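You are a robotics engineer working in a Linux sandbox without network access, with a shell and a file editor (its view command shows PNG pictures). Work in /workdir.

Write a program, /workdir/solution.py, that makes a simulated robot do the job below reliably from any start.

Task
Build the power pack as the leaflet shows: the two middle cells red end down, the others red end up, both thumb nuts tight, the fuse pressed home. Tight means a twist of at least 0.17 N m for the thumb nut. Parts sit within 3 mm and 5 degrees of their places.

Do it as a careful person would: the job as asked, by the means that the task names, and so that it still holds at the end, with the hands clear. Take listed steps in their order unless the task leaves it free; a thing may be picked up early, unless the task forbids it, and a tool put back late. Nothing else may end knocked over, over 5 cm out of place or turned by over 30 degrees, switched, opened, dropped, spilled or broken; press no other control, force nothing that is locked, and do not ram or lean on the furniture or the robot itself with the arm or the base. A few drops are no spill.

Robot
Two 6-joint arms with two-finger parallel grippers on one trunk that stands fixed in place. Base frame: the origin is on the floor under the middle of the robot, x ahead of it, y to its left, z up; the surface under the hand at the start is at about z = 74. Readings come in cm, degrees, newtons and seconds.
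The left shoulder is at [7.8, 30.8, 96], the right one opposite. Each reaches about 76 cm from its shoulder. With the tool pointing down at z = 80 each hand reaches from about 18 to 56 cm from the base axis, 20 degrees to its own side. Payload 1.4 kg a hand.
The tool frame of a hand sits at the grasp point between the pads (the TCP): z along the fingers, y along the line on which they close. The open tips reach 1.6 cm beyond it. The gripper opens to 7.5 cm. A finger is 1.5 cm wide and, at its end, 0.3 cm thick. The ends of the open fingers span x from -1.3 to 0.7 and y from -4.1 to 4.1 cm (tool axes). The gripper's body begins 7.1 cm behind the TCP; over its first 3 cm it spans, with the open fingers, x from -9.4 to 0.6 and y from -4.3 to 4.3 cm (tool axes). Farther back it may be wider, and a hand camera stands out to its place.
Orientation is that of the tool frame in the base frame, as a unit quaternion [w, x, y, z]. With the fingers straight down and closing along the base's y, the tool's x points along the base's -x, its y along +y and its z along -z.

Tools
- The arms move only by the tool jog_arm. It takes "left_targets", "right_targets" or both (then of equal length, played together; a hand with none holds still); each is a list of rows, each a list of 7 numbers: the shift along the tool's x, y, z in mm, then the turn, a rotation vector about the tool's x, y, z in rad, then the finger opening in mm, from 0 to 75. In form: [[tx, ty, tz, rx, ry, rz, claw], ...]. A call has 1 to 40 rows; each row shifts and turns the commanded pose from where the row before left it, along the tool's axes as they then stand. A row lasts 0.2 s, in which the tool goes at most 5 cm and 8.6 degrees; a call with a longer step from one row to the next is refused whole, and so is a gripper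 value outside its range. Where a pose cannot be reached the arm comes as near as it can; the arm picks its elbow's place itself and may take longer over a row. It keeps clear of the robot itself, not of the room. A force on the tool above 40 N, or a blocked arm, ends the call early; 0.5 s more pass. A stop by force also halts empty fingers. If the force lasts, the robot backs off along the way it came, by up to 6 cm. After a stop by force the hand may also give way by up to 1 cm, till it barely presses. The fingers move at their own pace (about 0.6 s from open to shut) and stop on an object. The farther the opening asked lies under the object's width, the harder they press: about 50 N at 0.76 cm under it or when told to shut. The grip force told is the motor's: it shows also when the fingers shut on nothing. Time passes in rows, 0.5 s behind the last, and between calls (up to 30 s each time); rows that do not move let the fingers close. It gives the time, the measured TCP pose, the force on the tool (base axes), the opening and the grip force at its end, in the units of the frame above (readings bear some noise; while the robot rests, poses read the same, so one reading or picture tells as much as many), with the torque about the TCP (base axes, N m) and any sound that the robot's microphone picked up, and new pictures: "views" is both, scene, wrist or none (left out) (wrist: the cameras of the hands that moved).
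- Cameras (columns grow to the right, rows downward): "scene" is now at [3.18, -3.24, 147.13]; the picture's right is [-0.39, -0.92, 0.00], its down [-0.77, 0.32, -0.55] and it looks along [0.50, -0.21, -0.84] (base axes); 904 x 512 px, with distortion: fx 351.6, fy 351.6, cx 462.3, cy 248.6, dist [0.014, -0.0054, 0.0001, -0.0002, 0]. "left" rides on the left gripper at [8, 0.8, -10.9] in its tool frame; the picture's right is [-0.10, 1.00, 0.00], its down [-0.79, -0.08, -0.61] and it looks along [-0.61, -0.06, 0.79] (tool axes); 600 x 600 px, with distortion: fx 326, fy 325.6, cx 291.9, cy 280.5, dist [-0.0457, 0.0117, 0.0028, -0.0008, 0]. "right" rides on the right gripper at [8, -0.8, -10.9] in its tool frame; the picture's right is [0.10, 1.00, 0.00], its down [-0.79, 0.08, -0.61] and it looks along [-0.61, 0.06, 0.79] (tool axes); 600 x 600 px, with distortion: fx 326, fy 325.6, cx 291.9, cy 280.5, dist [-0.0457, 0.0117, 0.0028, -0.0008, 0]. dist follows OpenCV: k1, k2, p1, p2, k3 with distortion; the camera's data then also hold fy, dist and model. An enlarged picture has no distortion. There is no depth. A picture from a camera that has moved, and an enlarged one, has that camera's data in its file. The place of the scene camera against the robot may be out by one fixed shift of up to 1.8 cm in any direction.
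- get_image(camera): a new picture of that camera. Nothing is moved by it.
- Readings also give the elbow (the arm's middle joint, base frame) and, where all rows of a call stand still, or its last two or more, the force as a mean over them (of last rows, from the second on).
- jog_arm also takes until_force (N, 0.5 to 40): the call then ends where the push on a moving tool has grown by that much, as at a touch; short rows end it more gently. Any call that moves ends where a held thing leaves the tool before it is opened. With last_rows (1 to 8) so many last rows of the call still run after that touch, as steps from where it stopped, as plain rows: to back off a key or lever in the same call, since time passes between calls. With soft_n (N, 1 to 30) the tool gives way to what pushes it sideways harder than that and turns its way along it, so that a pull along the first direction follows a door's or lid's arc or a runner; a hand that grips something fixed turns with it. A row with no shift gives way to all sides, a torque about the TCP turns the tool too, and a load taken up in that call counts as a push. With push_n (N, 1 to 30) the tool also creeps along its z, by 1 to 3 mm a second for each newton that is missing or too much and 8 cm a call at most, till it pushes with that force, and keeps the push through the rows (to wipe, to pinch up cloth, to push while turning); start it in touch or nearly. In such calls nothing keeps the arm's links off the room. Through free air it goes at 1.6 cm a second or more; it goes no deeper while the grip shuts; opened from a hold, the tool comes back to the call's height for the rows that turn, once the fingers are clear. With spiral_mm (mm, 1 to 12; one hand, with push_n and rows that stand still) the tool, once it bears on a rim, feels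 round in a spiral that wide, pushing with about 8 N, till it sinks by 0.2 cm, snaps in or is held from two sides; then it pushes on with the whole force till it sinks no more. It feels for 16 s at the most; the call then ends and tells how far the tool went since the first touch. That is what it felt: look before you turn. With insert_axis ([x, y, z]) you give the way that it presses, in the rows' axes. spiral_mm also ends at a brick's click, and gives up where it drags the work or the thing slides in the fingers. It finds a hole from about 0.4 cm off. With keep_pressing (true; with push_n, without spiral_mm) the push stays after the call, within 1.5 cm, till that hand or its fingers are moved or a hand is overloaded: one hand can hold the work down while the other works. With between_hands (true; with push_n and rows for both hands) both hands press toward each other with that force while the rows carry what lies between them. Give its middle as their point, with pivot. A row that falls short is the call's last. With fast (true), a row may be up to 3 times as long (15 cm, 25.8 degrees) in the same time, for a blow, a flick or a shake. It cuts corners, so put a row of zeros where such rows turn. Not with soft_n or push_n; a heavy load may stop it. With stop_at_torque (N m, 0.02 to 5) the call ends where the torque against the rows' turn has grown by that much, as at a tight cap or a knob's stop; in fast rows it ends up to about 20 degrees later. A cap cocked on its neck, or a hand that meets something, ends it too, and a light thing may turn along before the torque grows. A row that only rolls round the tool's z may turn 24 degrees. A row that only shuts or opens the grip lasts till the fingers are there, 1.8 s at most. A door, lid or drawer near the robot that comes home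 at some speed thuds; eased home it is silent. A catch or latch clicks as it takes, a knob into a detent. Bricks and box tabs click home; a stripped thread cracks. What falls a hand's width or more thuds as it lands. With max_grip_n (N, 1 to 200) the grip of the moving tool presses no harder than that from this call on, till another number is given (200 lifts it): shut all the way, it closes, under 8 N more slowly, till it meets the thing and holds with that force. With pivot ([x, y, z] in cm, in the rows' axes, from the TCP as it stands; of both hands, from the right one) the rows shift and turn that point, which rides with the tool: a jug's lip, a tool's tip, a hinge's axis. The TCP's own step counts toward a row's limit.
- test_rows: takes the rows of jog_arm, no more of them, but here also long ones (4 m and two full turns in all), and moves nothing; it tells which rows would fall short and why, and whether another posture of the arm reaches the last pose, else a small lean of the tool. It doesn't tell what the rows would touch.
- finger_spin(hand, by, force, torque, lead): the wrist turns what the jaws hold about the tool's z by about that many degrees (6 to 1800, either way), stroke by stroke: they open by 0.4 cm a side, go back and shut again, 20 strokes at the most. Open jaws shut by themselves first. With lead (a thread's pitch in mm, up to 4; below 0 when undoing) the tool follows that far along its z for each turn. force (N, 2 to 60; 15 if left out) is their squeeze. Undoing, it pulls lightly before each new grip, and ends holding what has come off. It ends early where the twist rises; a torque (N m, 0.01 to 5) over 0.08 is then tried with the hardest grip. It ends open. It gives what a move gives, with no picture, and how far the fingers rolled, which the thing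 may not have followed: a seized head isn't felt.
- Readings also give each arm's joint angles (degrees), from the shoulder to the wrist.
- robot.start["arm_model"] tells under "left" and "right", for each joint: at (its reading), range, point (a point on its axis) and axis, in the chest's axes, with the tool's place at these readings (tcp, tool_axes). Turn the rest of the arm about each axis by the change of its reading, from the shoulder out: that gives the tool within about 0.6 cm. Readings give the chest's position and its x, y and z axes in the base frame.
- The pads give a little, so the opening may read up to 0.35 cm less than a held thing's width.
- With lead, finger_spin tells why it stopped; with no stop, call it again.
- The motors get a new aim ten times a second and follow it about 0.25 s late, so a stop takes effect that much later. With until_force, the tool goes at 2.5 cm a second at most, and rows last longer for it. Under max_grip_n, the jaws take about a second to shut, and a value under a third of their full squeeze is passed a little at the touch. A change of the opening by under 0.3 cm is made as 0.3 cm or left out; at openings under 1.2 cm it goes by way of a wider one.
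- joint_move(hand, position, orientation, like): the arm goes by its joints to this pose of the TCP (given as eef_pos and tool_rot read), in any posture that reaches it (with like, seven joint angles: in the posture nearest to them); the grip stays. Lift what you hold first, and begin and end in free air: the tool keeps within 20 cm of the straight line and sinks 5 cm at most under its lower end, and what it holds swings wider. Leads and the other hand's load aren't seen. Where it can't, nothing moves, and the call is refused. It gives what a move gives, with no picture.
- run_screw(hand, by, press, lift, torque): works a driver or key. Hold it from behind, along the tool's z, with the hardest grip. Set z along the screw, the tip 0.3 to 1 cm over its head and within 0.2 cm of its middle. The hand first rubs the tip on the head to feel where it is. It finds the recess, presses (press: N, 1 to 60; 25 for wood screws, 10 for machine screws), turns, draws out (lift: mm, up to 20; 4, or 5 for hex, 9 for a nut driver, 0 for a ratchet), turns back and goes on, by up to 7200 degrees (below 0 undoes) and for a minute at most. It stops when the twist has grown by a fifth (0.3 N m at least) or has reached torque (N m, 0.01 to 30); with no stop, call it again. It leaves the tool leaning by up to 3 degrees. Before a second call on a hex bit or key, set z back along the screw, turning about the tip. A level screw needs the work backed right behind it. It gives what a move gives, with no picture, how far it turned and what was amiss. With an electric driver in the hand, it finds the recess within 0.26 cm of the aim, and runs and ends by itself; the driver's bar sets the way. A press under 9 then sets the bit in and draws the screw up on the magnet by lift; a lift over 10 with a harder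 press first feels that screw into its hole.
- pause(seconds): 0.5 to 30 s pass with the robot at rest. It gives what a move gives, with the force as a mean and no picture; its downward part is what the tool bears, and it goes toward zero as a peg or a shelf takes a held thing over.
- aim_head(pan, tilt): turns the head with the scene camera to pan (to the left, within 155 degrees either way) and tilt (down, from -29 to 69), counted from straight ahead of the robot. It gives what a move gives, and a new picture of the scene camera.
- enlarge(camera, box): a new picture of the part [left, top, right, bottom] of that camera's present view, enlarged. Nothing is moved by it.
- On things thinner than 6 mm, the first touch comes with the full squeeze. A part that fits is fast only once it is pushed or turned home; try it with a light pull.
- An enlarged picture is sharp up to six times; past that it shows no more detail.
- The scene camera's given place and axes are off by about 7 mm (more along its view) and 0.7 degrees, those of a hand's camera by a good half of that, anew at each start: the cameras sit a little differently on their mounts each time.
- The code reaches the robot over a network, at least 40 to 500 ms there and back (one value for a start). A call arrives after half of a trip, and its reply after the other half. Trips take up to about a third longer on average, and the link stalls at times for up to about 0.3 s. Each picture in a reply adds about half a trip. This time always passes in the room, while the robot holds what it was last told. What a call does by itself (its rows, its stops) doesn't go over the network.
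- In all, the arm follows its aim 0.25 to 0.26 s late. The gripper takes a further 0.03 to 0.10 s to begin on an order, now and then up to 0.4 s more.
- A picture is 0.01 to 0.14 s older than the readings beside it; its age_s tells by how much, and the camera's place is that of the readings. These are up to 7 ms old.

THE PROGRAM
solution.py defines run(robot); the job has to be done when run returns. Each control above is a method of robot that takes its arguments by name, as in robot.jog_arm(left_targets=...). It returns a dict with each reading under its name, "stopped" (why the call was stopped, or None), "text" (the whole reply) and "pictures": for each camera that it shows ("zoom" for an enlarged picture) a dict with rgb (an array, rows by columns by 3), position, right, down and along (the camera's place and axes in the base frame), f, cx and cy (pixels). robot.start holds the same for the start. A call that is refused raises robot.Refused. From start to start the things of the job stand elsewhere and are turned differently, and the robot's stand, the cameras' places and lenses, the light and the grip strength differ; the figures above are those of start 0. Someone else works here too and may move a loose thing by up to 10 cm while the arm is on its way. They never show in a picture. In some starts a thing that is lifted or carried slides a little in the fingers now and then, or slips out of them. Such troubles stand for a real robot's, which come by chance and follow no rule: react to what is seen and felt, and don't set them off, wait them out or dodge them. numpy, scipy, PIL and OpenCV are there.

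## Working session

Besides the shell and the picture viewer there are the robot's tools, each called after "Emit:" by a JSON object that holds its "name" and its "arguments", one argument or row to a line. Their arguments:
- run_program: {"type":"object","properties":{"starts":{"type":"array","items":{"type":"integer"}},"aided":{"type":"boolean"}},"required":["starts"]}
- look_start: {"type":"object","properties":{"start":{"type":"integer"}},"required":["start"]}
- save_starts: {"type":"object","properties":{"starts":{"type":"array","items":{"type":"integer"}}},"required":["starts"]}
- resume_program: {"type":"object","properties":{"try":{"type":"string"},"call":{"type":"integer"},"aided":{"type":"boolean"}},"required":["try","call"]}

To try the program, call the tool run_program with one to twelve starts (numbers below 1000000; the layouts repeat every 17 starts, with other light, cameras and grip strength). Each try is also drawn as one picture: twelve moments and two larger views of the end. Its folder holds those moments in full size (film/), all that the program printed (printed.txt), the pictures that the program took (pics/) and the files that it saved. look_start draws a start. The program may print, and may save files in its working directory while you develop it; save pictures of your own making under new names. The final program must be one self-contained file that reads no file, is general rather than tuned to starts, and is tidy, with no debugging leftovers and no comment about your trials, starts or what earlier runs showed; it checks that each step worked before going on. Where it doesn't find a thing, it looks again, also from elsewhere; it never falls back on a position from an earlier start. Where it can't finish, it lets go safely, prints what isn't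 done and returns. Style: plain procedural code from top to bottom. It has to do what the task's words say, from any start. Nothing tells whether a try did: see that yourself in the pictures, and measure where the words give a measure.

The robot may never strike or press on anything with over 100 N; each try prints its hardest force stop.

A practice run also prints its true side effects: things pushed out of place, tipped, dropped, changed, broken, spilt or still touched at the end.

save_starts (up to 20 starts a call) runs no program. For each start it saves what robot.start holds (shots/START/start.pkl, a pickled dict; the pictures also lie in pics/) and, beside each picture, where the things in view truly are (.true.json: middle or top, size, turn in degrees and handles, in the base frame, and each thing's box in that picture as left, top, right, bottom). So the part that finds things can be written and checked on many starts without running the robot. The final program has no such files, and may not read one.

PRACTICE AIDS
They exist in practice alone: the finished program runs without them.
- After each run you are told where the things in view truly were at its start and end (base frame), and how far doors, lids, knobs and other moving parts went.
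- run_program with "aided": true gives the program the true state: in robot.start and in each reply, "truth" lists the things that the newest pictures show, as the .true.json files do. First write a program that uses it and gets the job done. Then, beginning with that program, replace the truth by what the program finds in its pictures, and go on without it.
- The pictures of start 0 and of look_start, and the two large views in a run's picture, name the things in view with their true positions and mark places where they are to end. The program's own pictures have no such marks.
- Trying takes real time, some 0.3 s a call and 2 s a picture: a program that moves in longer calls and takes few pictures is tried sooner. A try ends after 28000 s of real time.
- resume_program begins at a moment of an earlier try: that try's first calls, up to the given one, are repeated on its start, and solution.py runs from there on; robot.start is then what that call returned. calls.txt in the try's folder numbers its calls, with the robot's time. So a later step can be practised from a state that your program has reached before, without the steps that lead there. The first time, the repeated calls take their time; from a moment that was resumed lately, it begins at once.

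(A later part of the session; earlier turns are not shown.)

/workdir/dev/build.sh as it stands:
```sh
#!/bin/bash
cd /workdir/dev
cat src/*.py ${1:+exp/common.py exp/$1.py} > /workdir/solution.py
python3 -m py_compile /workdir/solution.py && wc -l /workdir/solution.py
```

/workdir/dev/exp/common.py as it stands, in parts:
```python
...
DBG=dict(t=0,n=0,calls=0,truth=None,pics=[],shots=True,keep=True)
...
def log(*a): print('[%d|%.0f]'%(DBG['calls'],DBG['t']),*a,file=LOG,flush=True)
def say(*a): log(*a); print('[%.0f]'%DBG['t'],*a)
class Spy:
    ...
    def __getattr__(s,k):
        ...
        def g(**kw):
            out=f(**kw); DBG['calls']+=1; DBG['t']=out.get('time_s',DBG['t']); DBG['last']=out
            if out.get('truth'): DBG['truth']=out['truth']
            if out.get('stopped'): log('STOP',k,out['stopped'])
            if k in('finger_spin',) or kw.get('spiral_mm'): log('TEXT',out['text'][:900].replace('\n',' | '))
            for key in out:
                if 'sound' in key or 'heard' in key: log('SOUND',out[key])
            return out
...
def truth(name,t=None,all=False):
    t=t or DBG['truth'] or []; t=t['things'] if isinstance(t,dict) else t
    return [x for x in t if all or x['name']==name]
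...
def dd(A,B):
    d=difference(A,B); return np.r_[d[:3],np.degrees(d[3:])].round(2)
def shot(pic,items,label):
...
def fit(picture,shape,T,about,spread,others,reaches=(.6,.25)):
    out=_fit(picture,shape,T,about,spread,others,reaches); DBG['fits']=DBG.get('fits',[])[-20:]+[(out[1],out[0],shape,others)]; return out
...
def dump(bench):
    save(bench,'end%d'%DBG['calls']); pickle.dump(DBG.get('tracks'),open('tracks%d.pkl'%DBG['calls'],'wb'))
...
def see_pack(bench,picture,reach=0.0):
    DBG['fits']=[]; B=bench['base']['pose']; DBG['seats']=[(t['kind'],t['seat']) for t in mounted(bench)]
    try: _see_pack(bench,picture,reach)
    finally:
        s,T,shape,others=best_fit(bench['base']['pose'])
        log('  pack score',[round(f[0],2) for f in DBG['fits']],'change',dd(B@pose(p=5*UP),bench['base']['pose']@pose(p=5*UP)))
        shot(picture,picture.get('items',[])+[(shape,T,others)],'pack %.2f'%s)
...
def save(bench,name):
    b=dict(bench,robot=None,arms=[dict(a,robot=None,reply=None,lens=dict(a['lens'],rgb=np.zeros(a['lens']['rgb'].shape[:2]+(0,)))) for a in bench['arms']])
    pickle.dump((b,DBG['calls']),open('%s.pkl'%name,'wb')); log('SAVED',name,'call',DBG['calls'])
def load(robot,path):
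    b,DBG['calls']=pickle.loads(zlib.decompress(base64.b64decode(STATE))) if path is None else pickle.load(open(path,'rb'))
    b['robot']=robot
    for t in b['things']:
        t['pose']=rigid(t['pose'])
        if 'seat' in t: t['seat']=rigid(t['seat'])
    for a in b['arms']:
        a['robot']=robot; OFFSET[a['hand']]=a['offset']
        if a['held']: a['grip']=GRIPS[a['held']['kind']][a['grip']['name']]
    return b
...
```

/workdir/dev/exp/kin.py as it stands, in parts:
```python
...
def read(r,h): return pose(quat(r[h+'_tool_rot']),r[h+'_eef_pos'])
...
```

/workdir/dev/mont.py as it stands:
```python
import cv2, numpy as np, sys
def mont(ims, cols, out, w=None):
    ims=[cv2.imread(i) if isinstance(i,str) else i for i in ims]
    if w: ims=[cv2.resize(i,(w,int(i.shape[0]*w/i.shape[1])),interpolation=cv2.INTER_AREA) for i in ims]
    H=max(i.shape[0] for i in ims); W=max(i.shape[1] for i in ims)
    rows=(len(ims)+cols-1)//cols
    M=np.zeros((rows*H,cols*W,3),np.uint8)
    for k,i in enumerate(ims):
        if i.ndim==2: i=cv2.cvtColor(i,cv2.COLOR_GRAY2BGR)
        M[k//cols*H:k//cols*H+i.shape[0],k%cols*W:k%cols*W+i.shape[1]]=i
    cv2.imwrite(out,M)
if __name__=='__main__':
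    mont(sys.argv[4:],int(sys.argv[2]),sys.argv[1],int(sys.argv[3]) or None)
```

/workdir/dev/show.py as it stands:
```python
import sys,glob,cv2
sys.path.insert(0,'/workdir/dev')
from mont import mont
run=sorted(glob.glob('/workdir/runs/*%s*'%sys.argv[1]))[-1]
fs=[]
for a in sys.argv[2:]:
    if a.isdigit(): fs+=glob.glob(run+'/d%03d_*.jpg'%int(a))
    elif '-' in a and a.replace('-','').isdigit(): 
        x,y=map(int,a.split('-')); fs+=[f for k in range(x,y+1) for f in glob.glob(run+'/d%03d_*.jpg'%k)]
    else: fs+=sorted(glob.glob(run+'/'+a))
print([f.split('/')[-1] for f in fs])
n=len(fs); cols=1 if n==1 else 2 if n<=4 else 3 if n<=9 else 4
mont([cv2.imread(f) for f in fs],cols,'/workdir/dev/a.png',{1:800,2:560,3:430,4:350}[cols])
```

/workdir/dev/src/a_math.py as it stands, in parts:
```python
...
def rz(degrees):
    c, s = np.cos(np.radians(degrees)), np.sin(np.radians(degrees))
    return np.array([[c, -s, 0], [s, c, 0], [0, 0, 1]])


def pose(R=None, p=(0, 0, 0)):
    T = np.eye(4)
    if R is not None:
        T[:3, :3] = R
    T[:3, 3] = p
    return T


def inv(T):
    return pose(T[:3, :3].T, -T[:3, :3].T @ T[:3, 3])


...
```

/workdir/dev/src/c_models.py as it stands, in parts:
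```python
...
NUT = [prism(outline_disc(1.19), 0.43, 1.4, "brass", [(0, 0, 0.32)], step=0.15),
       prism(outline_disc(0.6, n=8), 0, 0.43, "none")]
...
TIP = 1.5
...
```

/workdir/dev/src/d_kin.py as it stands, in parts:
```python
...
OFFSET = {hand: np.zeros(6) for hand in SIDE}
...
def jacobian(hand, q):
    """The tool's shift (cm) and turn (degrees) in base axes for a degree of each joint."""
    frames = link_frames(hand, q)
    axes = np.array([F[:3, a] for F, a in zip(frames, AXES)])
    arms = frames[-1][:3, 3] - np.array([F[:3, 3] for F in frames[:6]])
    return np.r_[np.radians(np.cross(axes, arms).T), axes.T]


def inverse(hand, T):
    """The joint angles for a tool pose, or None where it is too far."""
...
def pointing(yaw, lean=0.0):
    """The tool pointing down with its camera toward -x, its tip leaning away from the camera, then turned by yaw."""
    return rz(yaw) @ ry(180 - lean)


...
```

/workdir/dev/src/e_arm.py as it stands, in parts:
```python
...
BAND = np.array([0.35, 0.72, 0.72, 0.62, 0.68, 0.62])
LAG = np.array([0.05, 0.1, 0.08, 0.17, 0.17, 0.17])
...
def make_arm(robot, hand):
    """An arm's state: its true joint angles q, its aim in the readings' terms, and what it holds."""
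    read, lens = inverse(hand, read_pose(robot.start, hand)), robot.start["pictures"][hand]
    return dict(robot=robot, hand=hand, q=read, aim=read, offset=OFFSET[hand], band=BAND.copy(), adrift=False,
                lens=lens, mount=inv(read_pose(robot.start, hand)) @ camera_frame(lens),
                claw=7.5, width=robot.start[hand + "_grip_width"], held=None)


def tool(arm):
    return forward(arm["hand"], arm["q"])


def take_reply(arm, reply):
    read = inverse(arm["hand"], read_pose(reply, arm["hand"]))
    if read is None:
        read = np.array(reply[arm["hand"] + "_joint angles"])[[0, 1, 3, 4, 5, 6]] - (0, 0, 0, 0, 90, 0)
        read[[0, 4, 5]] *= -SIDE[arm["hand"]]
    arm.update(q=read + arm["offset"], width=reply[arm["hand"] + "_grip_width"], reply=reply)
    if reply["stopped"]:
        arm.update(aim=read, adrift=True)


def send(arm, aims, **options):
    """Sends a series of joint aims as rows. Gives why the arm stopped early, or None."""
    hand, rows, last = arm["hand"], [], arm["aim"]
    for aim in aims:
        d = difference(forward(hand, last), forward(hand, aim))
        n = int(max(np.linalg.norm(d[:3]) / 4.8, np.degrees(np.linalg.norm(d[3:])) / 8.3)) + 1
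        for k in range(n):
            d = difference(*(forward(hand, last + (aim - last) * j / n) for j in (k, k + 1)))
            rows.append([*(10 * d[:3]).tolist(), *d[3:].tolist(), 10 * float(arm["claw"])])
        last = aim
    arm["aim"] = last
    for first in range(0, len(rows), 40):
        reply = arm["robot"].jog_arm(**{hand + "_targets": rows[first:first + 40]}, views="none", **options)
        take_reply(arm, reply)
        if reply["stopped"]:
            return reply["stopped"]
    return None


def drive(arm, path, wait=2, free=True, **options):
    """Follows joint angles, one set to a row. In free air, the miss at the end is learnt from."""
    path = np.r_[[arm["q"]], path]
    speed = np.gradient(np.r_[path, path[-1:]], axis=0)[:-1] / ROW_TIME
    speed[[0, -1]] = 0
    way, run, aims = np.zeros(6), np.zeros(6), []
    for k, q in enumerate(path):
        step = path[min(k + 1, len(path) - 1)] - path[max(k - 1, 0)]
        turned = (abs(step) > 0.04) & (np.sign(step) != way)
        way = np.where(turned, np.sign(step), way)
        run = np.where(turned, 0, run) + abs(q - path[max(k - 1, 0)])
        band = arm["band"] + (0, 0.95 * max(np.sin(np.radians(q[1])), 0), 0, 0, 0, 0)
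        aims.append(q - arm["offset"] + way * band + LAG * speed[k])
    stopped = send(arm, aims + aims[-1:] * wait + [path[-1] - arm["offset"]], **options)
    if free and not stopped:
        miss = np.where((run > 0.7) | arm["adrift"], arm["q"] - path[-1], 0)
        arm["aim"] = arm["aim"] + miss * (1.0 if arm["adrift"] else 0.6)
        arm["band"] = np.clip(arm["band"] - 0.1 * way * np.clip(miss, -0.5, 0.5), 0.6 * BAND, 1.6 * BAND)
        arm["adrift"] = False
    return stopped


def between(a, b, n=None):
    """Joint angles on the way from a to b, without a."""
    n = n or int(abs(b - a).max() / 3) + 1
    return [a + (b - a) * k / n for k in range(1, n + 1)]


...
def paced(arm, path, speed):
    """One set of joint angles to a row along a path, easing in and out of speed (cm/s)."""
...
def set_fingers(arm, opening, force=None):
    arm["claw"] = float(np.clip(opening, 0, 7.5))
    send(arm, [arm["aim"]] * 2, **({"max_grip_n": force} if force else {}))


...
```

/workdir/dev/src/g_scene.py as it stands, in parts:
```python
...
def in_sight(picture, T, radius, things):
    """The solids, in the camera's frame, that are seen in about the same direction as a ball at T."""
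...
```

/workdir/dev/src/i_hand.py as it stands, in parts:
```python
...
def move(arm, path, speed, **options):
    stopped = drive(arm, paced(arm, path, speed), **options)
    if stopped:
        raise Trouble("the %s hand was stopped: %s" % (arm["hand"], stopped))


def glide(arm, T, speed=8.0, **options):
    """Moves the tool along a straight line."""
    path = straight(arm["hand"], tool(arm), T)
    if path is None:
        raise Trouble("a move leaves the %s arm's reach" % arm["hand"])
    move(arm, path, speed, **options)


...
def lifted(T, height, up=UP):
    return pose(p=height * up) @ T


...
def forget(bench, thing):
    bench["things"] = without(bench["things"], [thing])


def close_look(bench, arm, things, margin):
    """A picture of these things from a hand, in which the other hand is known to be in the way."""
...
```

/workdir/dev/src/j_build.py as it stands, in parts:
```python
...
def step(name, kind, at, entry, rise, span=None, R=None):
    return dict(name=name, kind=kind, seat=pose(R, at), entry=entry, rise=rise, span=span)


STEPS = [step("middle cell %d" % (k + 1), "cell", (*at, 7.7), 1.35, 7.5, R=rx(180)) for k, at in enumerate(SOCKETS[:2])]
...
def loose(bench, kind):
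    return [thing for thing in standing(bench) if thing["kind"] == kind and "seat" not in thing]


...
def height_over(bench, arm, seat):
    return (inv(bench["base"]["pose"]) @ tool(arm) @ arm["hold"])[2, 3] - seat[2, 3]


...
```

View /workdir/dev/a.png

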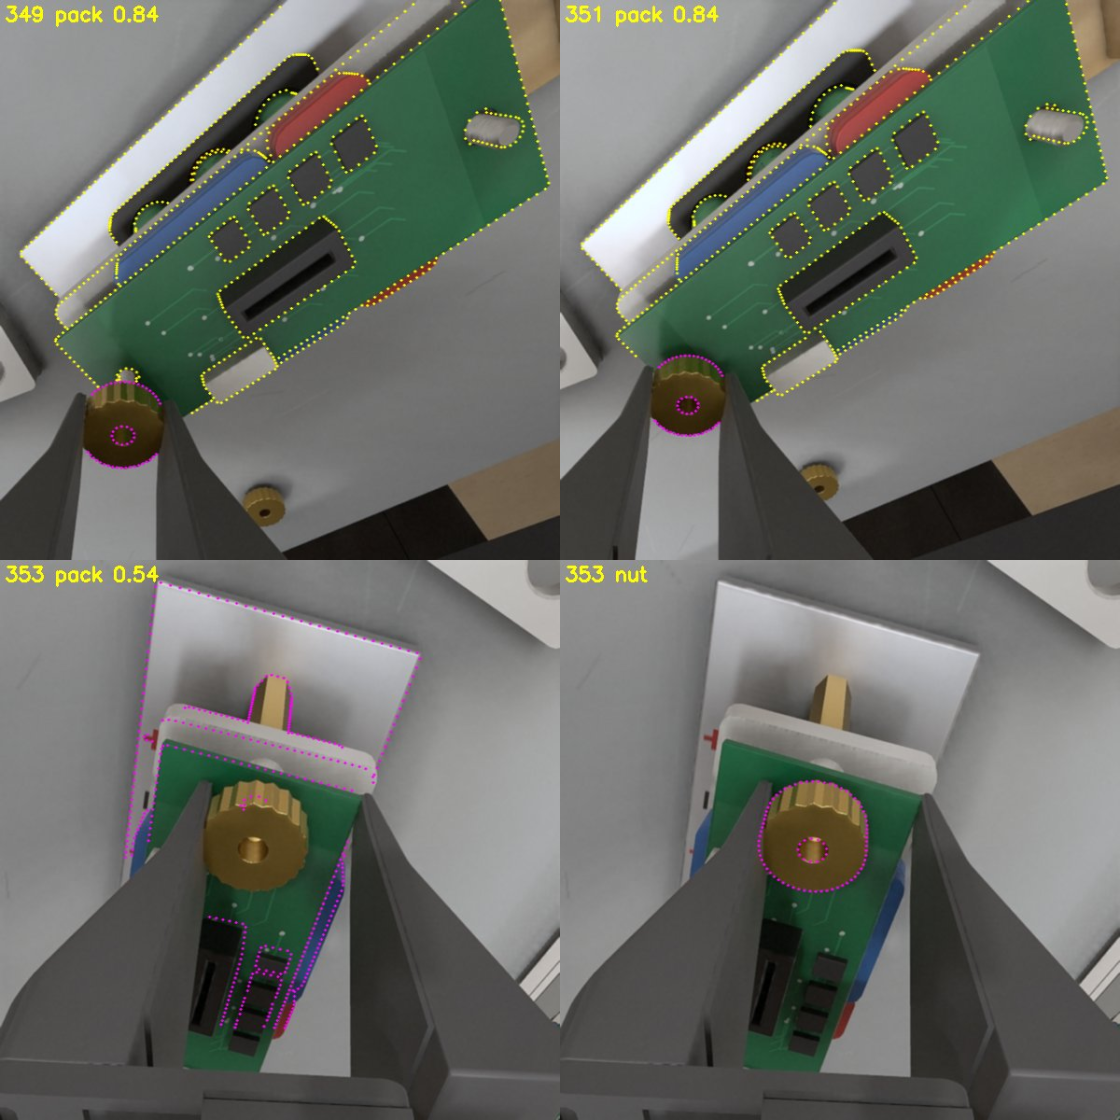

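```bash
cd /workdir/dev
python3 - <<'E'
s=open('exp/common.py').read()
s=s.replace("""            if k in('finger_spin',) or kw.get('spiral_mm'): log('TEXT',out['text'][:900].replace('\\n',' | '))
""","""            extra=[l for l in out.get('text','').split('\\n') if not l.startswith(('time_s','left_','right_','chest','head','picture','zoom')) and l.strip()]
            if k=='jog_arm' and extra: log('TEXT',' | '.join(extra)[:300])
""")
open('exp/common.py','w').write(s)
E
cat > exp/e17.py <<'E'
def run(robot):
    robot=Spy(robot); bench=load(robot,'/workdir/runs/024_start9/n0.pkl'); base=bench['base']; step=STEPS[10]
    arm=bench['arms'][0]; part=arm['held']; h=arm['hand']; seat=step['seat']; G=pose(pointing(0),(0,0,.55+TIP))
    at=lambda a,z: base['pose']@lifted(seat,z)@pose(rz(-a))@G
    z=height_over(bench,arm,seat)
    def now(): 
        M=inv(base['pose']@seat)@tool(arm)@inv(G); return -np.degrees(np.arctan2(M[1,0],M[0,0]))
    def st(): return dd(at(now(),z),tool(arm))[:5],'J6 %.1f lag %.2f'%(arm['q'][5],arm['aim'][5]+arm['offset'][5]-arm['q'][5]),arm['reply'][h+'_force'],arm['reply'][h+'_ft_torque'],arm['width']
    a0=now(); zero=a0-arm['q'][5]; say('a0',a0,arm['q'].round())
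    def turn(a,b,z0,z1,speed=24,**o):
        n=int(abs(b-a)/4)+2
        return drive(arm,paced(arm,[inverse(h,at(x,y)) for x,y in zip(np.linspace(a,b,n),np.linspace(z0,z1,n))],speed),free=False,**o)
    s=turn(a0,zero+100,z-.3,z-.4,stop_at_torque=.08); say('first',s,*st())
    arm['held']=None
    for k in range(14):
        set_fingers(arm,3.6); a=now(); glide(arm,at(a,z+1.3))
        turn(a,zero-90,z+1.3,z+1.3)
        part['pose']=base['pose']@lifted(seat,z); p=close_look(bench,arm,[part,base],.5); forget(bench,part); see_pack(bench,p,1)
        T,sc=fit(p,NUT,base['pose']@lifted(seat,z),base['pose']@lifted(seat,z),(.02,.02,.5,.5,.5,.5),in_sight(p,part['pose'],2,bench['things']))
        shot(p,[(NUT,T,[])],'nut'); z=dd(base['pose']@seat,T)[2]; bench['things'].append(part)
        say(k,'nut z',z,round(sc,2),base['pose'][:2,3],np.degrees(np.arctan2(base['pose'][1,0],base['pose'][0,0])).round(1))
        glide(arm,at(zero-90,z),5); set_fingers(arm,0,15); log('grip',*st()); save(bench,'n%d'%(k+1))
        s=turn(zero-90,zero+90,z,z-.1,stop_at_torque=.08); say('  turned %.0f'%(now()-zero+90),s,*st())
        if s: break
    save(bench,'nend')
E
./build.sh e17
```

```text
1779 /workdir/solution.py
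```

Emit:
{"name": "resume_program", "arguments": {
  "try": "024_start9",
  "call": 351
}}

```text
start 9: the program crashed; ended at 765 s after 19 calls; force stops 0; side effects: none; picture: runs/025_start9/film.png
truly, at the start (base frame, cm): pack base middle [36.7, -3.4, 78.9], turned -87.0 degrees; cell middle [38.5, 26.1, 77.2], turned 122.0 degrees; cell middle [44.0, 13.4, 77.6], turned -102.0 degrees; cell middle [43.1, 8.9, 77.6], turned -102.0 degrees; cell middle [39.7, 19.0, 77.6], turned -102.0 degrees; cell middle [38.7, 14.5, 77.6], turned -102.0 degrees; cell middle [25.5, -0.1, 77.2], turned 32.0 degrees; spacer frame middle [23.7, 17.6, 74.4], turned -92.0 degrees; wide contact cap middle [47.0, -6.9, 74.6], turned 167.0 degrees; narrow contact cap middle [29.0, -15.8, 74.6], turned 83.0 degrees; protection board middle [35.1, -40.3, 75.4], turned -60.0 degrees; thumb nut middle [20.6, 3.2, 74.7], turned -110.0 degrees; thumb nut middle [30.3, -27.0, 74.7], turned 180.0 degrees; fuse middle [47.7, -25.0, 74.4], turned -97.0 degrees; board rest middle [37.2, -22.2, 75.0], turned -90.0 degrees; cell holder middle [41.4, 14.0, 74.8], turned -102.0 degrees
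truly, at the end (base frame, cm): pack base middle [36.6, -3.5, 78.9], turned -86.0 degrees; cell middle [38.3, -3.4, 78.5], turned -88.0 degrees; cell middle [38.5, -6.1, 78.5], turned 172.0 degrees; cell middle [35.1, -6.3, 78.5], turned -173.0 degrees; cell middle [38.2, -0.6, 78.5], turned 172.0 degrees; cell middle [34.8, -0.9, 78.5], turned 172.0 degrees; cell middle [34.9, -3.6, 78.5], turned 92.0 degrees; spacer frame middle [36.6, -3.5, 80.6], turned -86.0 degrees; wide contact cap middle [36.6, -2.1, 81.7], turned -87.0 degrees; narrow contact cap middle [36.8, -6.2, 81.7], turned 94.0 degrees; protection board middle [36.6, -3.5, 82.4], turned -86.0 degrees; thumb nut middle [20.6, 3.2, 74.7], turned -110.0 degrees; thumb nut middle [36.3, 2.1, 83.8], turned 122.0 degrees; fuse middle [47.7, -25.0, 74.4], turned -97.0 degrees; leaflet middle [61.9, -1.5, 87.3], turned -90.0 degrees; cell holder middle [41.3, 13.9, 74.8], turned -103.0 degrees
[0] a0 134.95675669515637 [ 51.  42.  77.  62.  -1. -87.]
[720] first stopped in row 4 (right hand): the torque grew by the amount asked; the commanded pose is now the measured one [-0.05 -0.1   0.17 -0.3  -0.39] J6 -80.3 lag 0.00 [3.1, 5.3, 3.6] [0.22, -0.07, -0.06] 2.27
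[725] 0 nut z 0.62 0.63 [36.41 -3.6 ] -87.0
[739]   turned -181 None [ 0.33 -0.1   0.43  0.29 -0.38] J6 78.6 lag 0.40 [0.1, 3.2, -0.5] [-0.06, -0.02, -0.02] 2.21
[758] 1 nut z 0.34 0.24 [36.27 -3.64] -87.0
[763]   turned -16 None [ 6.96  3.13 -1.66  0.5  -0.11] J6 -116.4 lag 195.56 [-2.1, -2.6, -1.8] [0.02, -0.03, -0.04] 0.0
Traceback (most recent call last):
  File "solution.py", line 1770, in run
    set_fingers(arm,3.6); a=now(); glide(arm,at(a,z+1.3))
                                   ~~~~~^^^^^^^^^^^^^^^^^
  File "solution.py", line 1344, in glide
    move(arm, path, speed, **options)
    ~~~~^^^^^^^^^^^^^^^^^^^^^^^^^^^^^
  File "solution.py", line 1334, in move
    stopped = drive(arm, paced(arm, path, speed), **options)
  File "solution.py", line 558, in drive
    stopped = send(arm, aims + aims[-1:] * wait + [path[-1] - arm["offset"]], **options)
  File "solution.py", line 538, in send
    reply = arm["robot"].jog_arm(**{hand + "_targets": rows[first:first + 40]}, views="none", **options)
  File "solution.py", line 1656, in g
    out=f(**kw); DBG['calls']+=1; DBG['t']=out.get('time_s',DBG['t']); DBG['last']=out
Refused: row 1 steps farther than a row can; nothing moved
```

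```bash
cd /workdir/runs/025_start9; cut -c1-260 log.txt; cut -c1-200 calls.txt | tail -20; cd ../../dev; python3 show.py 025_start9 1-4
```

```text
[351|0] a0 134.95675669515637 [ 51.  42.  77.  62.  -1. -87.]
[352|720] STOP jog_arm stopped in row 4 (right hand): the torque grew by the amount asked; the commanded pose is now the measured one
[352|720] TEXT right joints allow a turn about the tool's z of: [210.0, -30.0] | stopped in row 4 (right hand): the torque grew by the amount asked; the commanded pose is now the measured one
[352|720] first stopped in row 4 (right hand): the torque grew by the amount asked; the commanded pose is now the measured one [-0.05 -0.1   0.17 -0.3  -0.39] J6 -80.3 lag 0.00 [3.1, 5.3, 3.6] [0.22, -0.07, -0.06] 2.27
[353|721] TEXT right joints allow a turn about the tool's z of: [210.0, -30.0]
[354|723] TEXT right joints allow a turn about the tool's z of: [210.0, -30.0]
[355|725] TEXT right joints allow a turn about the tool's z of: [220.0, -20.0]
[356|725]   pack score [0.79] change [-0.18 -0.07 -0.    0.04  0.05  0.2 ]
[356|725] 0 nut z 0.62 0.63 [36.41 -3.6 ] -87.0
[357|728] TEXT right joints allow a turn about the tool's z of: [220.0, -20.0]
[358|730] TEXT right joints allow a turn about the tool's z of: [220.0, -20.0]
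[358|730] grip [ 0.19  0.11  0.35 -0.15 -0.08] J6 -90.8 lag 0.48 [-0.7, -1.9, 0.3] [0.09, -0.08, 0.02] 2.21
[358|730] SAVED n1 call 358
[359|739] TEXT right joints allow a turn about the tool's z of: [30.0, -200.0]
[359|739]   turned -181 None [ 0.33 -0.1   0.43  0.29 -0.38] J6 78.6 lag 0.40 [0.1, 3.2, -0.5] [-0.06, -0.02, -0.02] 2.21
[360|741] TEXT right joints allow a turn about the tool's z of: [30.0, -200.0]
[361|743] TEXT right joints allow a turn about the tool's z of: [40.0, -200.0]
[362|745] TEXT right hand out of reach, approached as far as the arm can: row 9 (row 9: joint 6 at its end (1 is at the shoulder); short by 0.1 cm and 6.0 degrees) | right joints allow a turn about the tool's z of: [0.0, -240.0]
[363|754] TEXT right joints allow a turn about the tool's z of: [190.0, -50.0]
[364|758] TEXT right hand out of reach, approached as far as the arm can: row 14 (row 14: joint 6 at its end (1 is at the shoulder); short by 1.4 cm and 6.0 degrees) | right joints allow a turn about the tool's z of: [240.0, 0.0]
[365|758]   pack score [0.76] change [ 0.04 -0.15 -0.06  0.12  0.09 -0.04]
[365|758] 1 nut z 0.34 0.24 [36.27 -3.64] -87.0
[366|759] TEXT right hand out of reach, approached as far as the arm can: row 1 (row 1: joint 6 at its end (1 is at the shoulder); short by 4.0 cm and 8.0 degrees) | right joints allow a turn about the tool's z of: [240.0, 0.0]
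[367|762] TEXT right joints allow a turn about the tool's z of: [240.0, 0.0]
[367|762] grip [ 6.94  3.13 -1.66  0.5  -0.11] J6 -116.4 lag 10.86 [-1.9, -1.5, -1.5] [-0.04, -0.03, -0.02] 0.0
[367|762] SAVED n2 call 367
[368|763] TEXT right hand out of reach, approached as far as the arm can: row 1 (row 1: joint 6 at its end (1 is at the shoulder); short by 2.8 cm and 6.0 degrees) | right joints allow a turn about the tool's z of: [240.0, 0.0]
[368|763]   turned -16 None [ 6.96  3.13 -1.66  0.5  -0.11] J6 -116.4 lag 195.56 [-2.1, -2.6, -1.8] [0.02, -0.03, -0.04] 0.0
[369|764] TEXT right joints allow a turn about the tool's z of: [240.0, 0.0]
350 717.9 s jog_arm
351 718.0 s enlarge
352 719.6 s jog_arm
353 720.9 s jog_arm
354 723.0 s jog_arm
355 725.1 s jog_arm
356 725.3 s enlarge
357 728.0 s jog_arm
358 730.1 s jog_arm
359 739.4 s jog_arm
360 740.7 s jog_arm
361 742.8 s jog_arm
362 745.3 s jog_arm
363 754.0 s jog_arm
364 757.5 s jog_arm
365 757.9 s enlarge
366 759.4 s jog_arm
367 762.2 s jog_arm
368 763.2 s jog_arm
369 764.5 s jog_arm
['d001_356.jpg', 'd002_356.jpg', 'd003_365.jpg', 'd004_365.jpg']
```

View /workdir/dev/a.png

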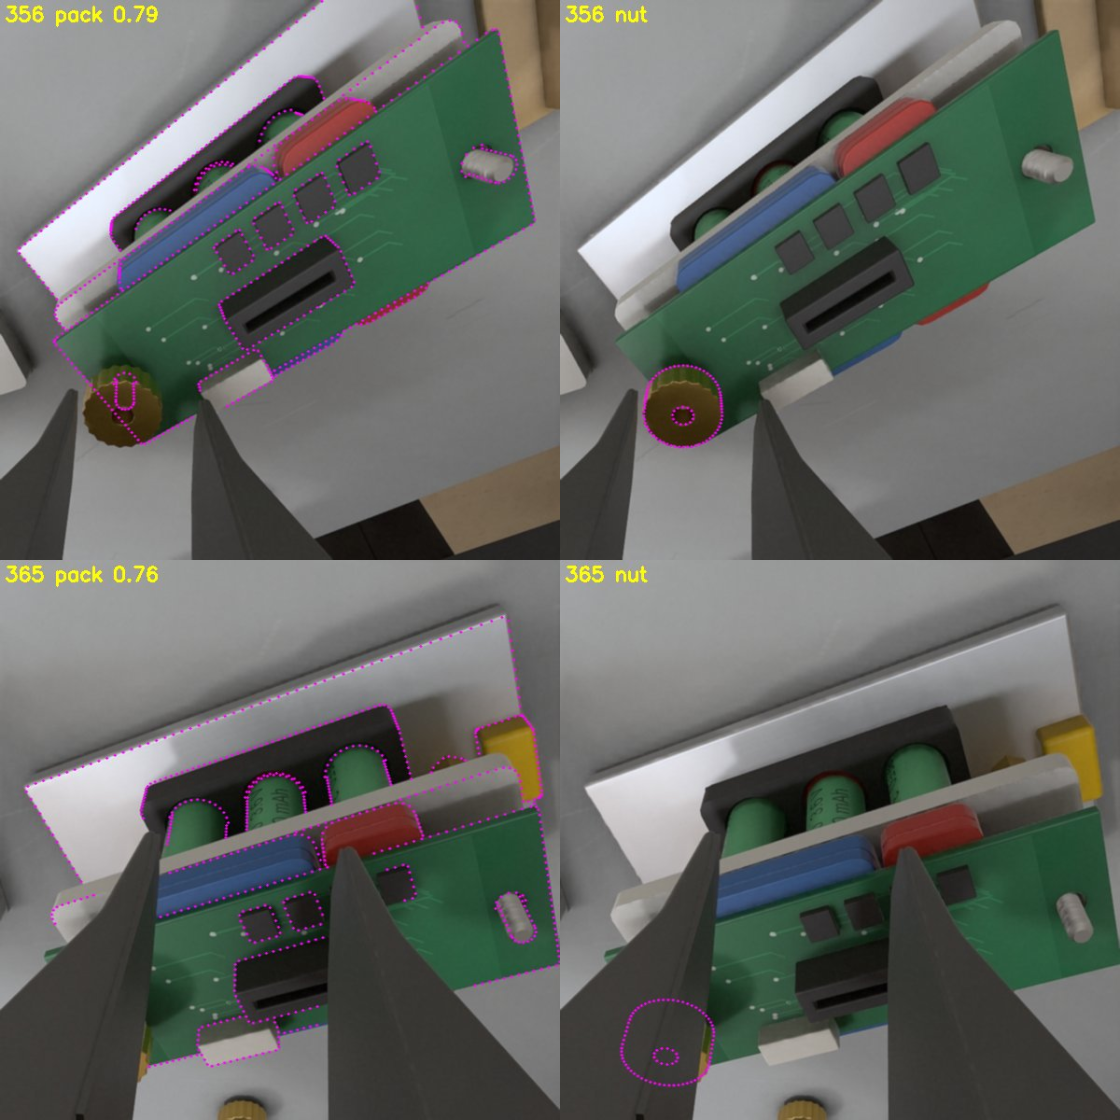

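```bash
cd /workdir/dev; python3 - <<'E'
s=open('exp/e17.py').read()
s=s.replace("a=now(); glide","a=zero+arm['q'][5]; glide").replace("(now()-zero+90)","(arm['q'][5]+90)").replace("s=turn(a0,zero+100,z-.3,z-.4,stop_at_torque=.08)","s=turn(a0,zero+100,z-.3,z-.4,stop_at_torque=.25)").replace("z,z-.1,stop_at_torque=.08","z,z-.1,stop_at_torque=.15")
open('exp/e17.py','w').write(s)
s=open('exp/common.py').read()
s=s.replace("'chest','head',","'chest','head','right joints','left joints','stopped',")
open('exp/common.py','w').write(s)
s=open('src/e_arm.py').read()
s=s.replace('''    if reply["stopped"]:
        arm.update(aim=read, adrift=True)''','''    if reply["stopped"] or abs(read - arm["aim"]).max() > 6:
        arm.update(aim=read, adrift=True)''')
s=s.replace('''    hand, rows, last = arm["hand"], [], arm["aim"]
''','''    hand, rows, ends, last = arm["hand"], [], [], arm["aim"]
''')
s=s.replace('''            rows.append([*(10 * d[:3]).tolist(), *d[3:].tolist(), 10 * float(arm["claw"])])
        last = aim
    arm["aim"] = last
    for first in range(0, len(rows), 40):
''','''            rows.append([*(10 * d[:3]).tolist(), *d[3:].tolist(), 10 * float(arm["claw"])])
        ends += between(last, aim, n)
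        last = aim
    for first in range(0, len(rows), 40):
        arm["aim"] = ends[first:first + 40][-1]
''')
open('src/e_arm.py','w').write(s)
E
./build.sh e17
```

```text
1780 /workdir/solution.py
```

Emit:
{"name": "resume_program", "arguments": {
  "try": "024_start9",
  "call": 351
}}

```text
start 9: the program ran to its end; ended at 1014 s after 85 calls; force stops 0; side effects: bp nut is still touched; picture: runs/026_start9/film.png
truly, at the start (base frame, cm): pack base middle [36.7, -3.4, 78.9], turned -87.0 degrees; cell middle [38.5, 26.1, 77.2], turned 122.0 degrees; cell middle [44.0, 13.4, 77.6], turned -102.0 degrees; cell middle [43.1, 8.9, 77.6], turned -102.0 degrees; cell middle [39.7, 19.0, 77.6], turned -102.0 degrees; cell middle [38.7, 14.5, 77.6], turned -102.0 degrees; cell middle [25.5, -0.1, 77.2], turned 32.0 degrees; spacer frame middle [23.7, 17.6, 74.4], turned -92.0 degrees; wide contact cap middle [47.0, -6.9, 74.6], turned 167.0 degrees; narrow contact cap middle [29.0, -15.8, 74.6], turned 83.0 degrees; protection board middle [35.1, -40.3, 75.4], turned -60.0 degrees; thumb nut middle [20.6, 3.2, 74.7], turned -110.0 degrees; thumb nut middle [30.3, -27.0, 74.7], turned 180.0 degrees; fuse middle [47.7, -25.0, 74.4], turned -97.0 degrees; board rest middle [37.2, -22.2, 75.0], turned -90.0 degrees; cell holder middle [41.4, 14.0, 74.8], turned -102.0 degrees
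truly, at the end (base frame, cm): pack base middle [32.9, -2.8, 78.9], turned -112.0 degrees; cell middle [34.5, -3.5, 78.5], turned -114.0 degrees; cell middle [33.4, -6.0, 78.5], turned 146.0 degrees; cell middle [30.3, -4.7, 78.5], turned 161.0 degrees; cell middle [35.6, -1.0, 78.5], turned 146.0 degrees; cell middle [32.4, 0.3, 78.5], turned 145.0 degrees; cell middle [31.3, -2.2, 78.5], turned 66.0 degrees; spacer frame middle [32.9, -2.8, 80.6], turned -112.0 degrees; wide contact cap middle [33.5, -1.6, 81.7], turned -113.0 degrees; narrow contact cap middle [31.9, -5.3, 81.7], turned 67.0 degrees; protection board middle [32.9, -2.8, 82.4], turned -113.0 degrees; thumb nut middle [20.6, 3.2, 74.7], turned -110.0 degrees; thumb nut middle [35.1, 2.4, 83.3], turned -97.0 degrees; fuse middle [47.7, -25.0, 74.4], turned -97.0 degrees; cell holder middle [41.3, 13.9, 74.8], turned -103.0 degrees; leaflet middle [61.9, -1.5, 87.3], turned -90.0 degrees
[0] a0 134.95675669515637 [ 51.  42.  77.  62.  -1. -87.]
[726] first stopped in row 23 (right hand): the torque grew by the amount asked; the commanded pose is now the measured one [ 0.41  0.13  0.2   0.19 -0.07] J6 42.6 lag 0.00 [-7.2, -5.1, -1.9] [-0.26, 0.16, -0.03] 2.27
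[735] 0 nut z 0.56 0.61 [36.34 -3.57] -86.6
[747]   turned 168 None [ 0.14 -0.05  0.26 -0.01 -0.18] J6 78.4 lag 0.50 [0.1, 0.5, 0.0] [0.05, -0.07, 0.06] 2.27
[758] 1 nut z 0.51 0.62 [36.31 -3.57] -86.5
[770]   turned 169 None [ 0.01 -0.01  0.07  0.2  -0.31] J6 78.5 lag 0.33 [-0.6, -1.2, -0.6] [-0.04, 0.0, 0.02] 2.24
[780] 2 nut z 0.48 0.6 [36.34 -3.53] -86.5
[793]   turned 169 None [-0.11 -0.05  0.01  0.48 -1.15] J6 78.7 lag 0.24 [-0.1, -0.4, -1.3] [-0.07, -0.04, 0.0] 2.18
[803] 3 nut z 0.43 0.61 [36.32 -3.5 ] -86.4
[816]   turned 169 None [-0.07 -0.09  0.07  0.11 -0.51] J6 78.5 lag 0.24 [-4.2, -4.6, -0.5] [-0.05, 0.05, 0.02] 2.18
[826] 4 nut z 0.37 0.62 [36.34 -3.55] -86.5
[840]   turned 169 None [ 0.01 -0.01  0.18  0.21 -0.58] J6 78.8 lag 0.02 [1.1, 0.9, -0.1] [-0.02, 0.13, 0.05] 2.21
[851] 5 nut z 0.33 0.64 [36.35 -3.5 ] -86.4
[865]   turned 169 None [-0.09 -0.06  0.1   0.07 -0.77] J6 79.0 lag -0.17 [-1.5, -0.7, -0.2] [-0.02, 0.06, -0.04] 2.18
[876] 6 nut z 0.29 0.62 [36.33 -3.5 ] -86.6
[890]   turned 169 None [ 0.   -0.02 -0.04 -0.47 -0.93] J6 78.9 lag 0.04 [1.4, 1.2, 1.0] [-0.11, 0.09, 0.01] 2.18
[901] 7 nut z 0.23 0.63 [36.33 -3.49] -86.7
[915]   turned 169 None [-0.14 -0.06  0.17  0.02 -1.24] J6 79.0 lag 0.12 [2.0, 0.7, 0.1] [-0.02, -0.07, 0.05] 2.18
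[926] 8 nut z 0.18 0.61 [36.33 -3.48] -86.6
[941]   turned 169 None [-0.02 -0.07  0.08  0.24 -0.61] J6 78.8 lag 0.17 [-0.3, -1.4, 0.2] [-0.05, -0.03, 0.04] 2.18
[951] 9 nut z 0.12 0.62 [36.34 -3.52] -86.6
[965]   turned 169 None [ 0.17 -0.03  0.22  0.14 -0.49] J6 78.7 lag 0.20 [-0.2, -1.1, -0.2] [-0.06, 0.07, 0.07] 2.21
[975] 10 nut z 0.07 0.64 [36.25 -3.43] -86.4
[990]   turned 168 None [ 0.04 -0.03  0.04  0.12 -0.73] J6 78.4 lag 0.41 [1.8, 1.6, 0.0] [-0.16, 0.11, 0.04] 2.18
[1000] 11 nut z 0.02 0.63 [36.24 -3.38] -86.2
[1014]   turned 136 stopped in row 23 (right hand): the held thing left the tool; the commanded pose is now the measured one [-0.75 -0.01  0.08  0.67 -1.86] J6 46.0 lag 0.00 [-0.1, 0.5, 0.5] [0.06, -0.02, 0.0] 0.0
```

```bash
cd /workdir/dev; grep SAVED ../runs/026_start9/log.txt | tail -3
cat > exp/e18.py <<'E'
def run(robot):
    robot=Spy(robot); bench=load(robot,'/workdir/runs/026_start9/n12.pkl'); base=bench['base']; step=STEPS[10]; DBG['keep']=False
    arm=bench['arms'][0]; part=loose(bench,'nut'); part=min(part,key=lambda t:-t['pose'][2,3]); h=arm['hand']; seat=step['seat']; G=pose(pointing(0),(0,0,.55+TIP))
    part['seat']=seat
    at=lambda a,z: base['pose']@lifted(seat,z)@pose(rz(-a))@G
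    def now(): 
        M=inv(base['pose']@seat)@tool(arm)@inv(G); return -np.degrees(np.arctan2(M[1,0],M[0,0]))
    data=[]
    def st(tag,pic=True):
        r=arm['reply']; lag=arm['aim']+arm['offset']-arm['q']; J=jacobian(h,arm['q']); J=np.r_[J[:3]*.573,J[3:]]
        tau=-J.T@np.r_[r[h+'_force'],r[h+'_ft_torque']]; data.append((lag,tau))
        if pic: see_pack(bench,close_look(bench,arm,[base],.5),1)
        say(tag,'a %.1f'%now(),'yaw %.1f'%np.degrees(np.arctan2(base['pose'][1,0],base['pose'][0,0])),'lag',lag.round(1),'tau',tau,r[h+'_force'],arm['width'],r[h+'_grip_force'])
    def turn(a,b,z,rows):
        qs=[inverse(h,at(x,z)) for x in np.linspace(a,b,rows+1)[1:]]
        send(arm,[q-arm['offset'] for q in qs+qs[-1:]*2])
    set_fingers(arm,3.2); set_fingers(arm,0,3); a=now(); st('soft grip')
    for k in range(8):
        turn(a,a+15,0,4); a+=15; st('soft')
    set_fingers(arm,3.4,200); glide(arm,at(a,1.3)); a-=120
    move(arm,[inverse(h,at(x,1.3)) for x in np.linspace(a+120,a,30)],24); see_pack(bench,close_look(bench,arm,[base],.5),1); glide(arm,at(a,-.1)); set_fingers(arm,0,200); st('hard'); save(bench,'snug')
    for k in range(7):
        turn(a,a+2,0,2); a+=2; st('hard')
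    pickle.dump(data,open('kp.pkl','wb'))
E
./build.sh e18
```

```text
[428|980] SAVED n11 call 428
[435|1005] SAVED n12 call 435
[436|1014] SAVED nend call 436
1779 /workdir/solution.py
```

Emit:
{"name": "resume_program", "arguments": {
  "try": "026_start9",
  "call": 435
}}

```text
start 9: the program ran to its end; ended at 1058 s after 40 calls; force stops 0; side effects: bp nut is still touched; picture: runs/027_start9/film.png
truly, at the start (base frame, cm): pack base middle [36.7, -3.4, 78.9], turned -87.0 degrees; cell middle [38.5, 26.1, 77.2], turned 122.0 degrees; cell middle [44.0, 13.4, 77.6], turned -102.0 degrees; cell middle [43.1, 8.9, 77.6], turned -102.0 degrees; cell middle [39.7, 19.0, 77.6], turned -102.0 degrees; cell middle [38.7, 14.5, 77.6], turned -102.0 degrees; cell middle [25.5, -0.1, 77.2], turned 32.0 degrees; spacer frame middle [23.7, 17.6, 74.4], turned -92.0 degrees; wide contact cap middle [47.0, -6.9, 74.6], turned 167.0 degrees; narrow contact cap middle [29.0, -15.8, 74.6], turned 83.0 degrees; protection board middle [35.1, -40.3, 75.4], turned -60.0 degrees; thumb nut middle [20.6, 3.2, 74.7], turned -110.0 degrees; thumb nut middle [30.3, -27.0, 74.7], turned 180.0 degrees; fuse middle [47.7, -25.0, 74.4], turned -97.0 degrees; board rest middle [37.2, -22.2, 75.0], turned -90.0 degrees; cell holder middle [41.4, 14.0, 74.8], turned -102.0 degrees
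truly, at the end (base frame, cm): pack base middle [35.2, -2.9, 79.0], turned -96.0 degrees; cell middle [36.8, -3.1, 78.6], turned -97.0 degrees; cell middle [36.6, -5.8, 78.6], turned 162.0 degrees; cell middle [33.2, -5.4, 78.5], turned 177.0 degrees; cell middle [37.2, -0.3, 78.6], turned 163.0 degrees; cell middle [33.8, 0.0, 78.5], turned 162.0 degrees; cell middle [33.5, -2.7, 78.5], turned 83.0 degrees; spacer frame middle [35.2, -2.9, 80.6], turned -96.0 degrees; wide contact cap middle [35.3, -1.5, 81.7], turned -96.0 degrees; narrow contact cap middle [34.9, -5.6, 81.7], turned 84.0 degrees; protection board middle [35.2, -2.9, 82.4], turned -96.0 degrees; thumb nut middle [20.6, 3.2, 74.7], turned -110.0 degrees; thumb nut middle [35.7, 2.7, 83.3], turned -77.0 degrees; cell holder middle [41.3, 13.9, 74.8], turned -103.0 degrees; leaflet middle [61.9, -1.5, 87.3], turned -90.0 degrees; blue plug middle [23.1, 41.5, 74.6], turned -90.0 degrees
[1008] soft grip a 130.9 yaw -86.6 lag [-0.3 -0.1  0.3 -0.4 -0.  -0.1] tau [ 0.36  0.08  0.01 -0.06 -0.05  0.  ] [0.6, -0.6, 0.3] 2.21 2.2
[1011] soft a 144.3 yaw -86.8 lag [-0.3  1.2 -1.8  1.3 -0.1  1.4] tau [ 0.19 -1.06 -2.67 -2.11  0.03 -0.25] [-5.2, -6.6, -0.1] 2.24 2.4
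[1013] soft a 159.5 yaw -87.0 lag [-0.5  0.8 -1.   0.9 -0.4  1.2] tau [ 0.84 -0.94 -2.82 -2.37 -0.19 -0.21] [-5.0, -8.7, 0.3] 2.24 3.3
[1016] soft a 174.3 yaw -87.0 lag [-0.5  0.8 -1.   0.9 -0.2  1.6] tau [ 0.49 -1.04 -2.74 -2.31 -0.09 -0.15] [-5.5, -8.0, 0.0] 2.27 4.8
[1018] soft a -171.1 yaw -87.1 lag [-0.7  0.9 -1.   1.5 -0.4  1.6] tau [-0.32 -0.78 -1.56 -1.27  0.19 -0.01] [-3.8, -3.5, -0.4] 2.35 6.0
[1021] soft a -155.3 yaw -87.0 lag [-0.6  0.8 -0.4  2.4  0.1  0.9] tau [-0.35 -0.75 -2.41 -2.21  0.12 -0.13] [-7.0, -6.6, 0.4] 1.93 6.3
[1025] soft a -136.8 yaw -83.8 lag [0. 0. 0. 0. 0. 0.] tau [-0.27  0.16  0.17  0.09  0.08 -0.  ] [-0.1, 0.7, 0.3] 0.0 0.0
[1026] soft a -136.2 yaw -83.7 lag [0. 0. 0. 0. 0. 0.] tau [ 0.41 -0.81 -1.05 -0.66 -0.17  0.01] [-1.4, -2.8, -1.2] 0.0 0.0
[1029] soft a -109.8 yaw -83.6 lag [ 0.1 -0.9  2.4  1.7 -0.3  1.2] tau [-0.16  1.65  2.84  2.19  0.14 -0.07] [6.0, 6.7, 1.4] 0.0 0.1
[1043] hard a 129.8 yaw -83.4 lag [ 0.   1.4 -2.2  2.1 -1.   0.6] tau [ 0.49 -0.34 -0.86 -0.54 -0.08 -0.11] [-0.9, -2.7, -0.4] 2.16 53.1
[1045] hard a 130.2 yaw -84.9 lag [-0.1  2.3 -3.4  3.2 -0.9  1.5] tau [ 0.13 -0.51 -2.34 -1.77 -0.13 -0.2 ] [-5.2, -6.6, 0.4] 2.13 52.9
[1047] hard a 131.0 yaw -87.0 lag [-0.   2.4 -3.6  3.5 -0.9  2.2] tau [ 0.42 -0.63 -2.07 -1.54 -0.3  -0.1 ] [-3.6, -6.0, 0.0] 2.13 53.5
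[1049] hard a 133.9 yaw -88.3 lag [-0.   2.5 -3.8  3.4 -0.9  2.2] tau [ 0.66 -0.98 -2.66 -1.96 -0.25 -0.12] [-4.1, -7.5, -0.3] 2.13 53.2
[1052] hard a 136.9 yaw -88.3 lag [-0.1  2.8 -4.2  3.6 -1.   2.3] tau [ 0.57 -0.93 -2.8  -2.19 -0.16 -0.16] [-4.7, -7.8, 0.2] 2.13 52.6
[1054] hard a 137.6 yaw -89.7 lag [-0.1  2.4 -3.5  3.  -0.9  2.3] tau [ 0.69 -0.72 -2.48 -1.98 -0.21 -0.11] [-4.0, -7.5, 0.4] 2.13 53.0
[1056] hard a 138.3 yaw -92.7 lag [-0.2  2.3 -3.4  3.  -1.1  1.8] tau [ 0.29 -0.68 -2.62 -2.05  0.01 -0.22] [-5.6, -7.7, 0.3] 2.13 52.9
[1058] hard a 139.3 yaw -96.2 lag [-0.2  2.4 -3.6  2.9 -1.2  2.4] tau [ 0.67 -0.93 -2.68 -2.2  -0.26 -0.08] [-4.2, -7.7, 0.3] 2.13 53.1
```

```bash
cd /workdir/dev; python3 - <<'E'
s=open('src/e_arm.py').read()
s=s.replace('''    """An arm's state: its true joint angles q, its aim in the readings' terms, and what it holds."""''','''    """An arm's state: its true joint angles q, its aim in the readings' terms, how far it sags, and what it holds."""''')
s=s.replace("band=BAND.copy(), adrift=False,","band=BAND.copy(), sag=np.zeros(6),")
s=s.replace("arm.update(aim=read, adrift=True)","arm[\"aim\"] = read")
a=s.index('        aims.append(q - arm["offset"] + way'); b=s.index('def between(')
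s=s[:a]+'''        aims.append(q + way * band + LAG * speed[k])
    stopped = send(arm, np.array(aims + aims[-1:] * wait + [path[-1]]) - arm["offset"] - arm["sag"], **options)
    if free and not stopped:
        miss = np.where(run > 0.7, arm["q"] - path[-1], 0).clip(-0.8, 0.8)
        arm["sag"] = np.clip(arm["sag"] + 0.6 * miss, -3, 3)
        arm["band"] = np.clip(arm["band"] - 0.1 * way * miss, 0.6 * BAND, 1.6 * BAND)
    return stopped


'''+s[b:]
open('src/e_arm.py','w').write(s)
s=open('exp/common.py').read()
s=s.replace("a['robot']=robot; OFFSET","a.setdefault('sag',np.zeros(6)); a['robot']=robot; OFFSET")
open('exp/common.py','w').write(s)
E
cat > exp/e18.py <<'E'
def run(robot):
    robot=Spy(robot); bench=load(robot,'/workdir/runs/026_start9/n12.pkl'); base=bench['base']; step=STEPS[10]; DBG['keep']=False
    arm=bench['arms'][0]; part=loose(bench,'nut'); part=min(part,key=lambda t:-t['pose'][2,3]); h=arm['hand']; seat=step['seat']; G=pose(pointing(0),(0,0,.55+TIP))
    part['seat']=seat
    def st(tag):
        r=arm['reply']; lag=arm['aim']+arm['offset']-arm['q']
        see_pack(bench,close_look(bench,arm,[base],.5),1)
        ny=[t['yaw'] for t in truth('thumb nut') if t['centre'][2]>80]; by=[t['yaw'] for t in truth('pack base')]
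        M=inv(base['pose']@seat)@tool(arm)@inv(G)
        say(tag,'J6 %.1f'%arm['q'][5],'yaw %.1f'%np.degrees(np.arctan2(base['pose'][1,0],base['pose'][0,0])),by,ny,'lag',lag.round(1),r[h+'_force'],r[h+'_ft_torque'],M[:3,3],arm['width'])
    set_fingers(arm,0,200); T0=tool(arm); st('hard')
    def to(a,z): return inverse(h,lifted(T0,z)@pose(rz(a)))
    a=0
    def turn(b,z,extra=0):
        nonlocal a
        q0,q1=to(a,z),to(b,z); lead=np.sign(q1-q0)*BAND*(1,1,1,0,0,0)+extra
        send(arm,[q+lead-arm['offset'] for q in between(q0,q1,3)+[q1]*3]); a=b
    y0=base['pose'].copy()
    for k in range(22):
        turn(a+(8 if k<3 else 4),0); st(a)
        if abs(dd(y0,base['pose'])[5])>3: break
    save(bench,'snug'); y0=base['pose'].copy()
    turn(a,-1); st('press1'); turn(a,-2.2); st('press2')
    for k in range(8):
        turn(a+1.5,-2.2); st(a)
        if abs(dd(y0,base['pose'])[5])>4: break
E
./build.sh e18
```

```text
1780 /workdir/solution.py
```

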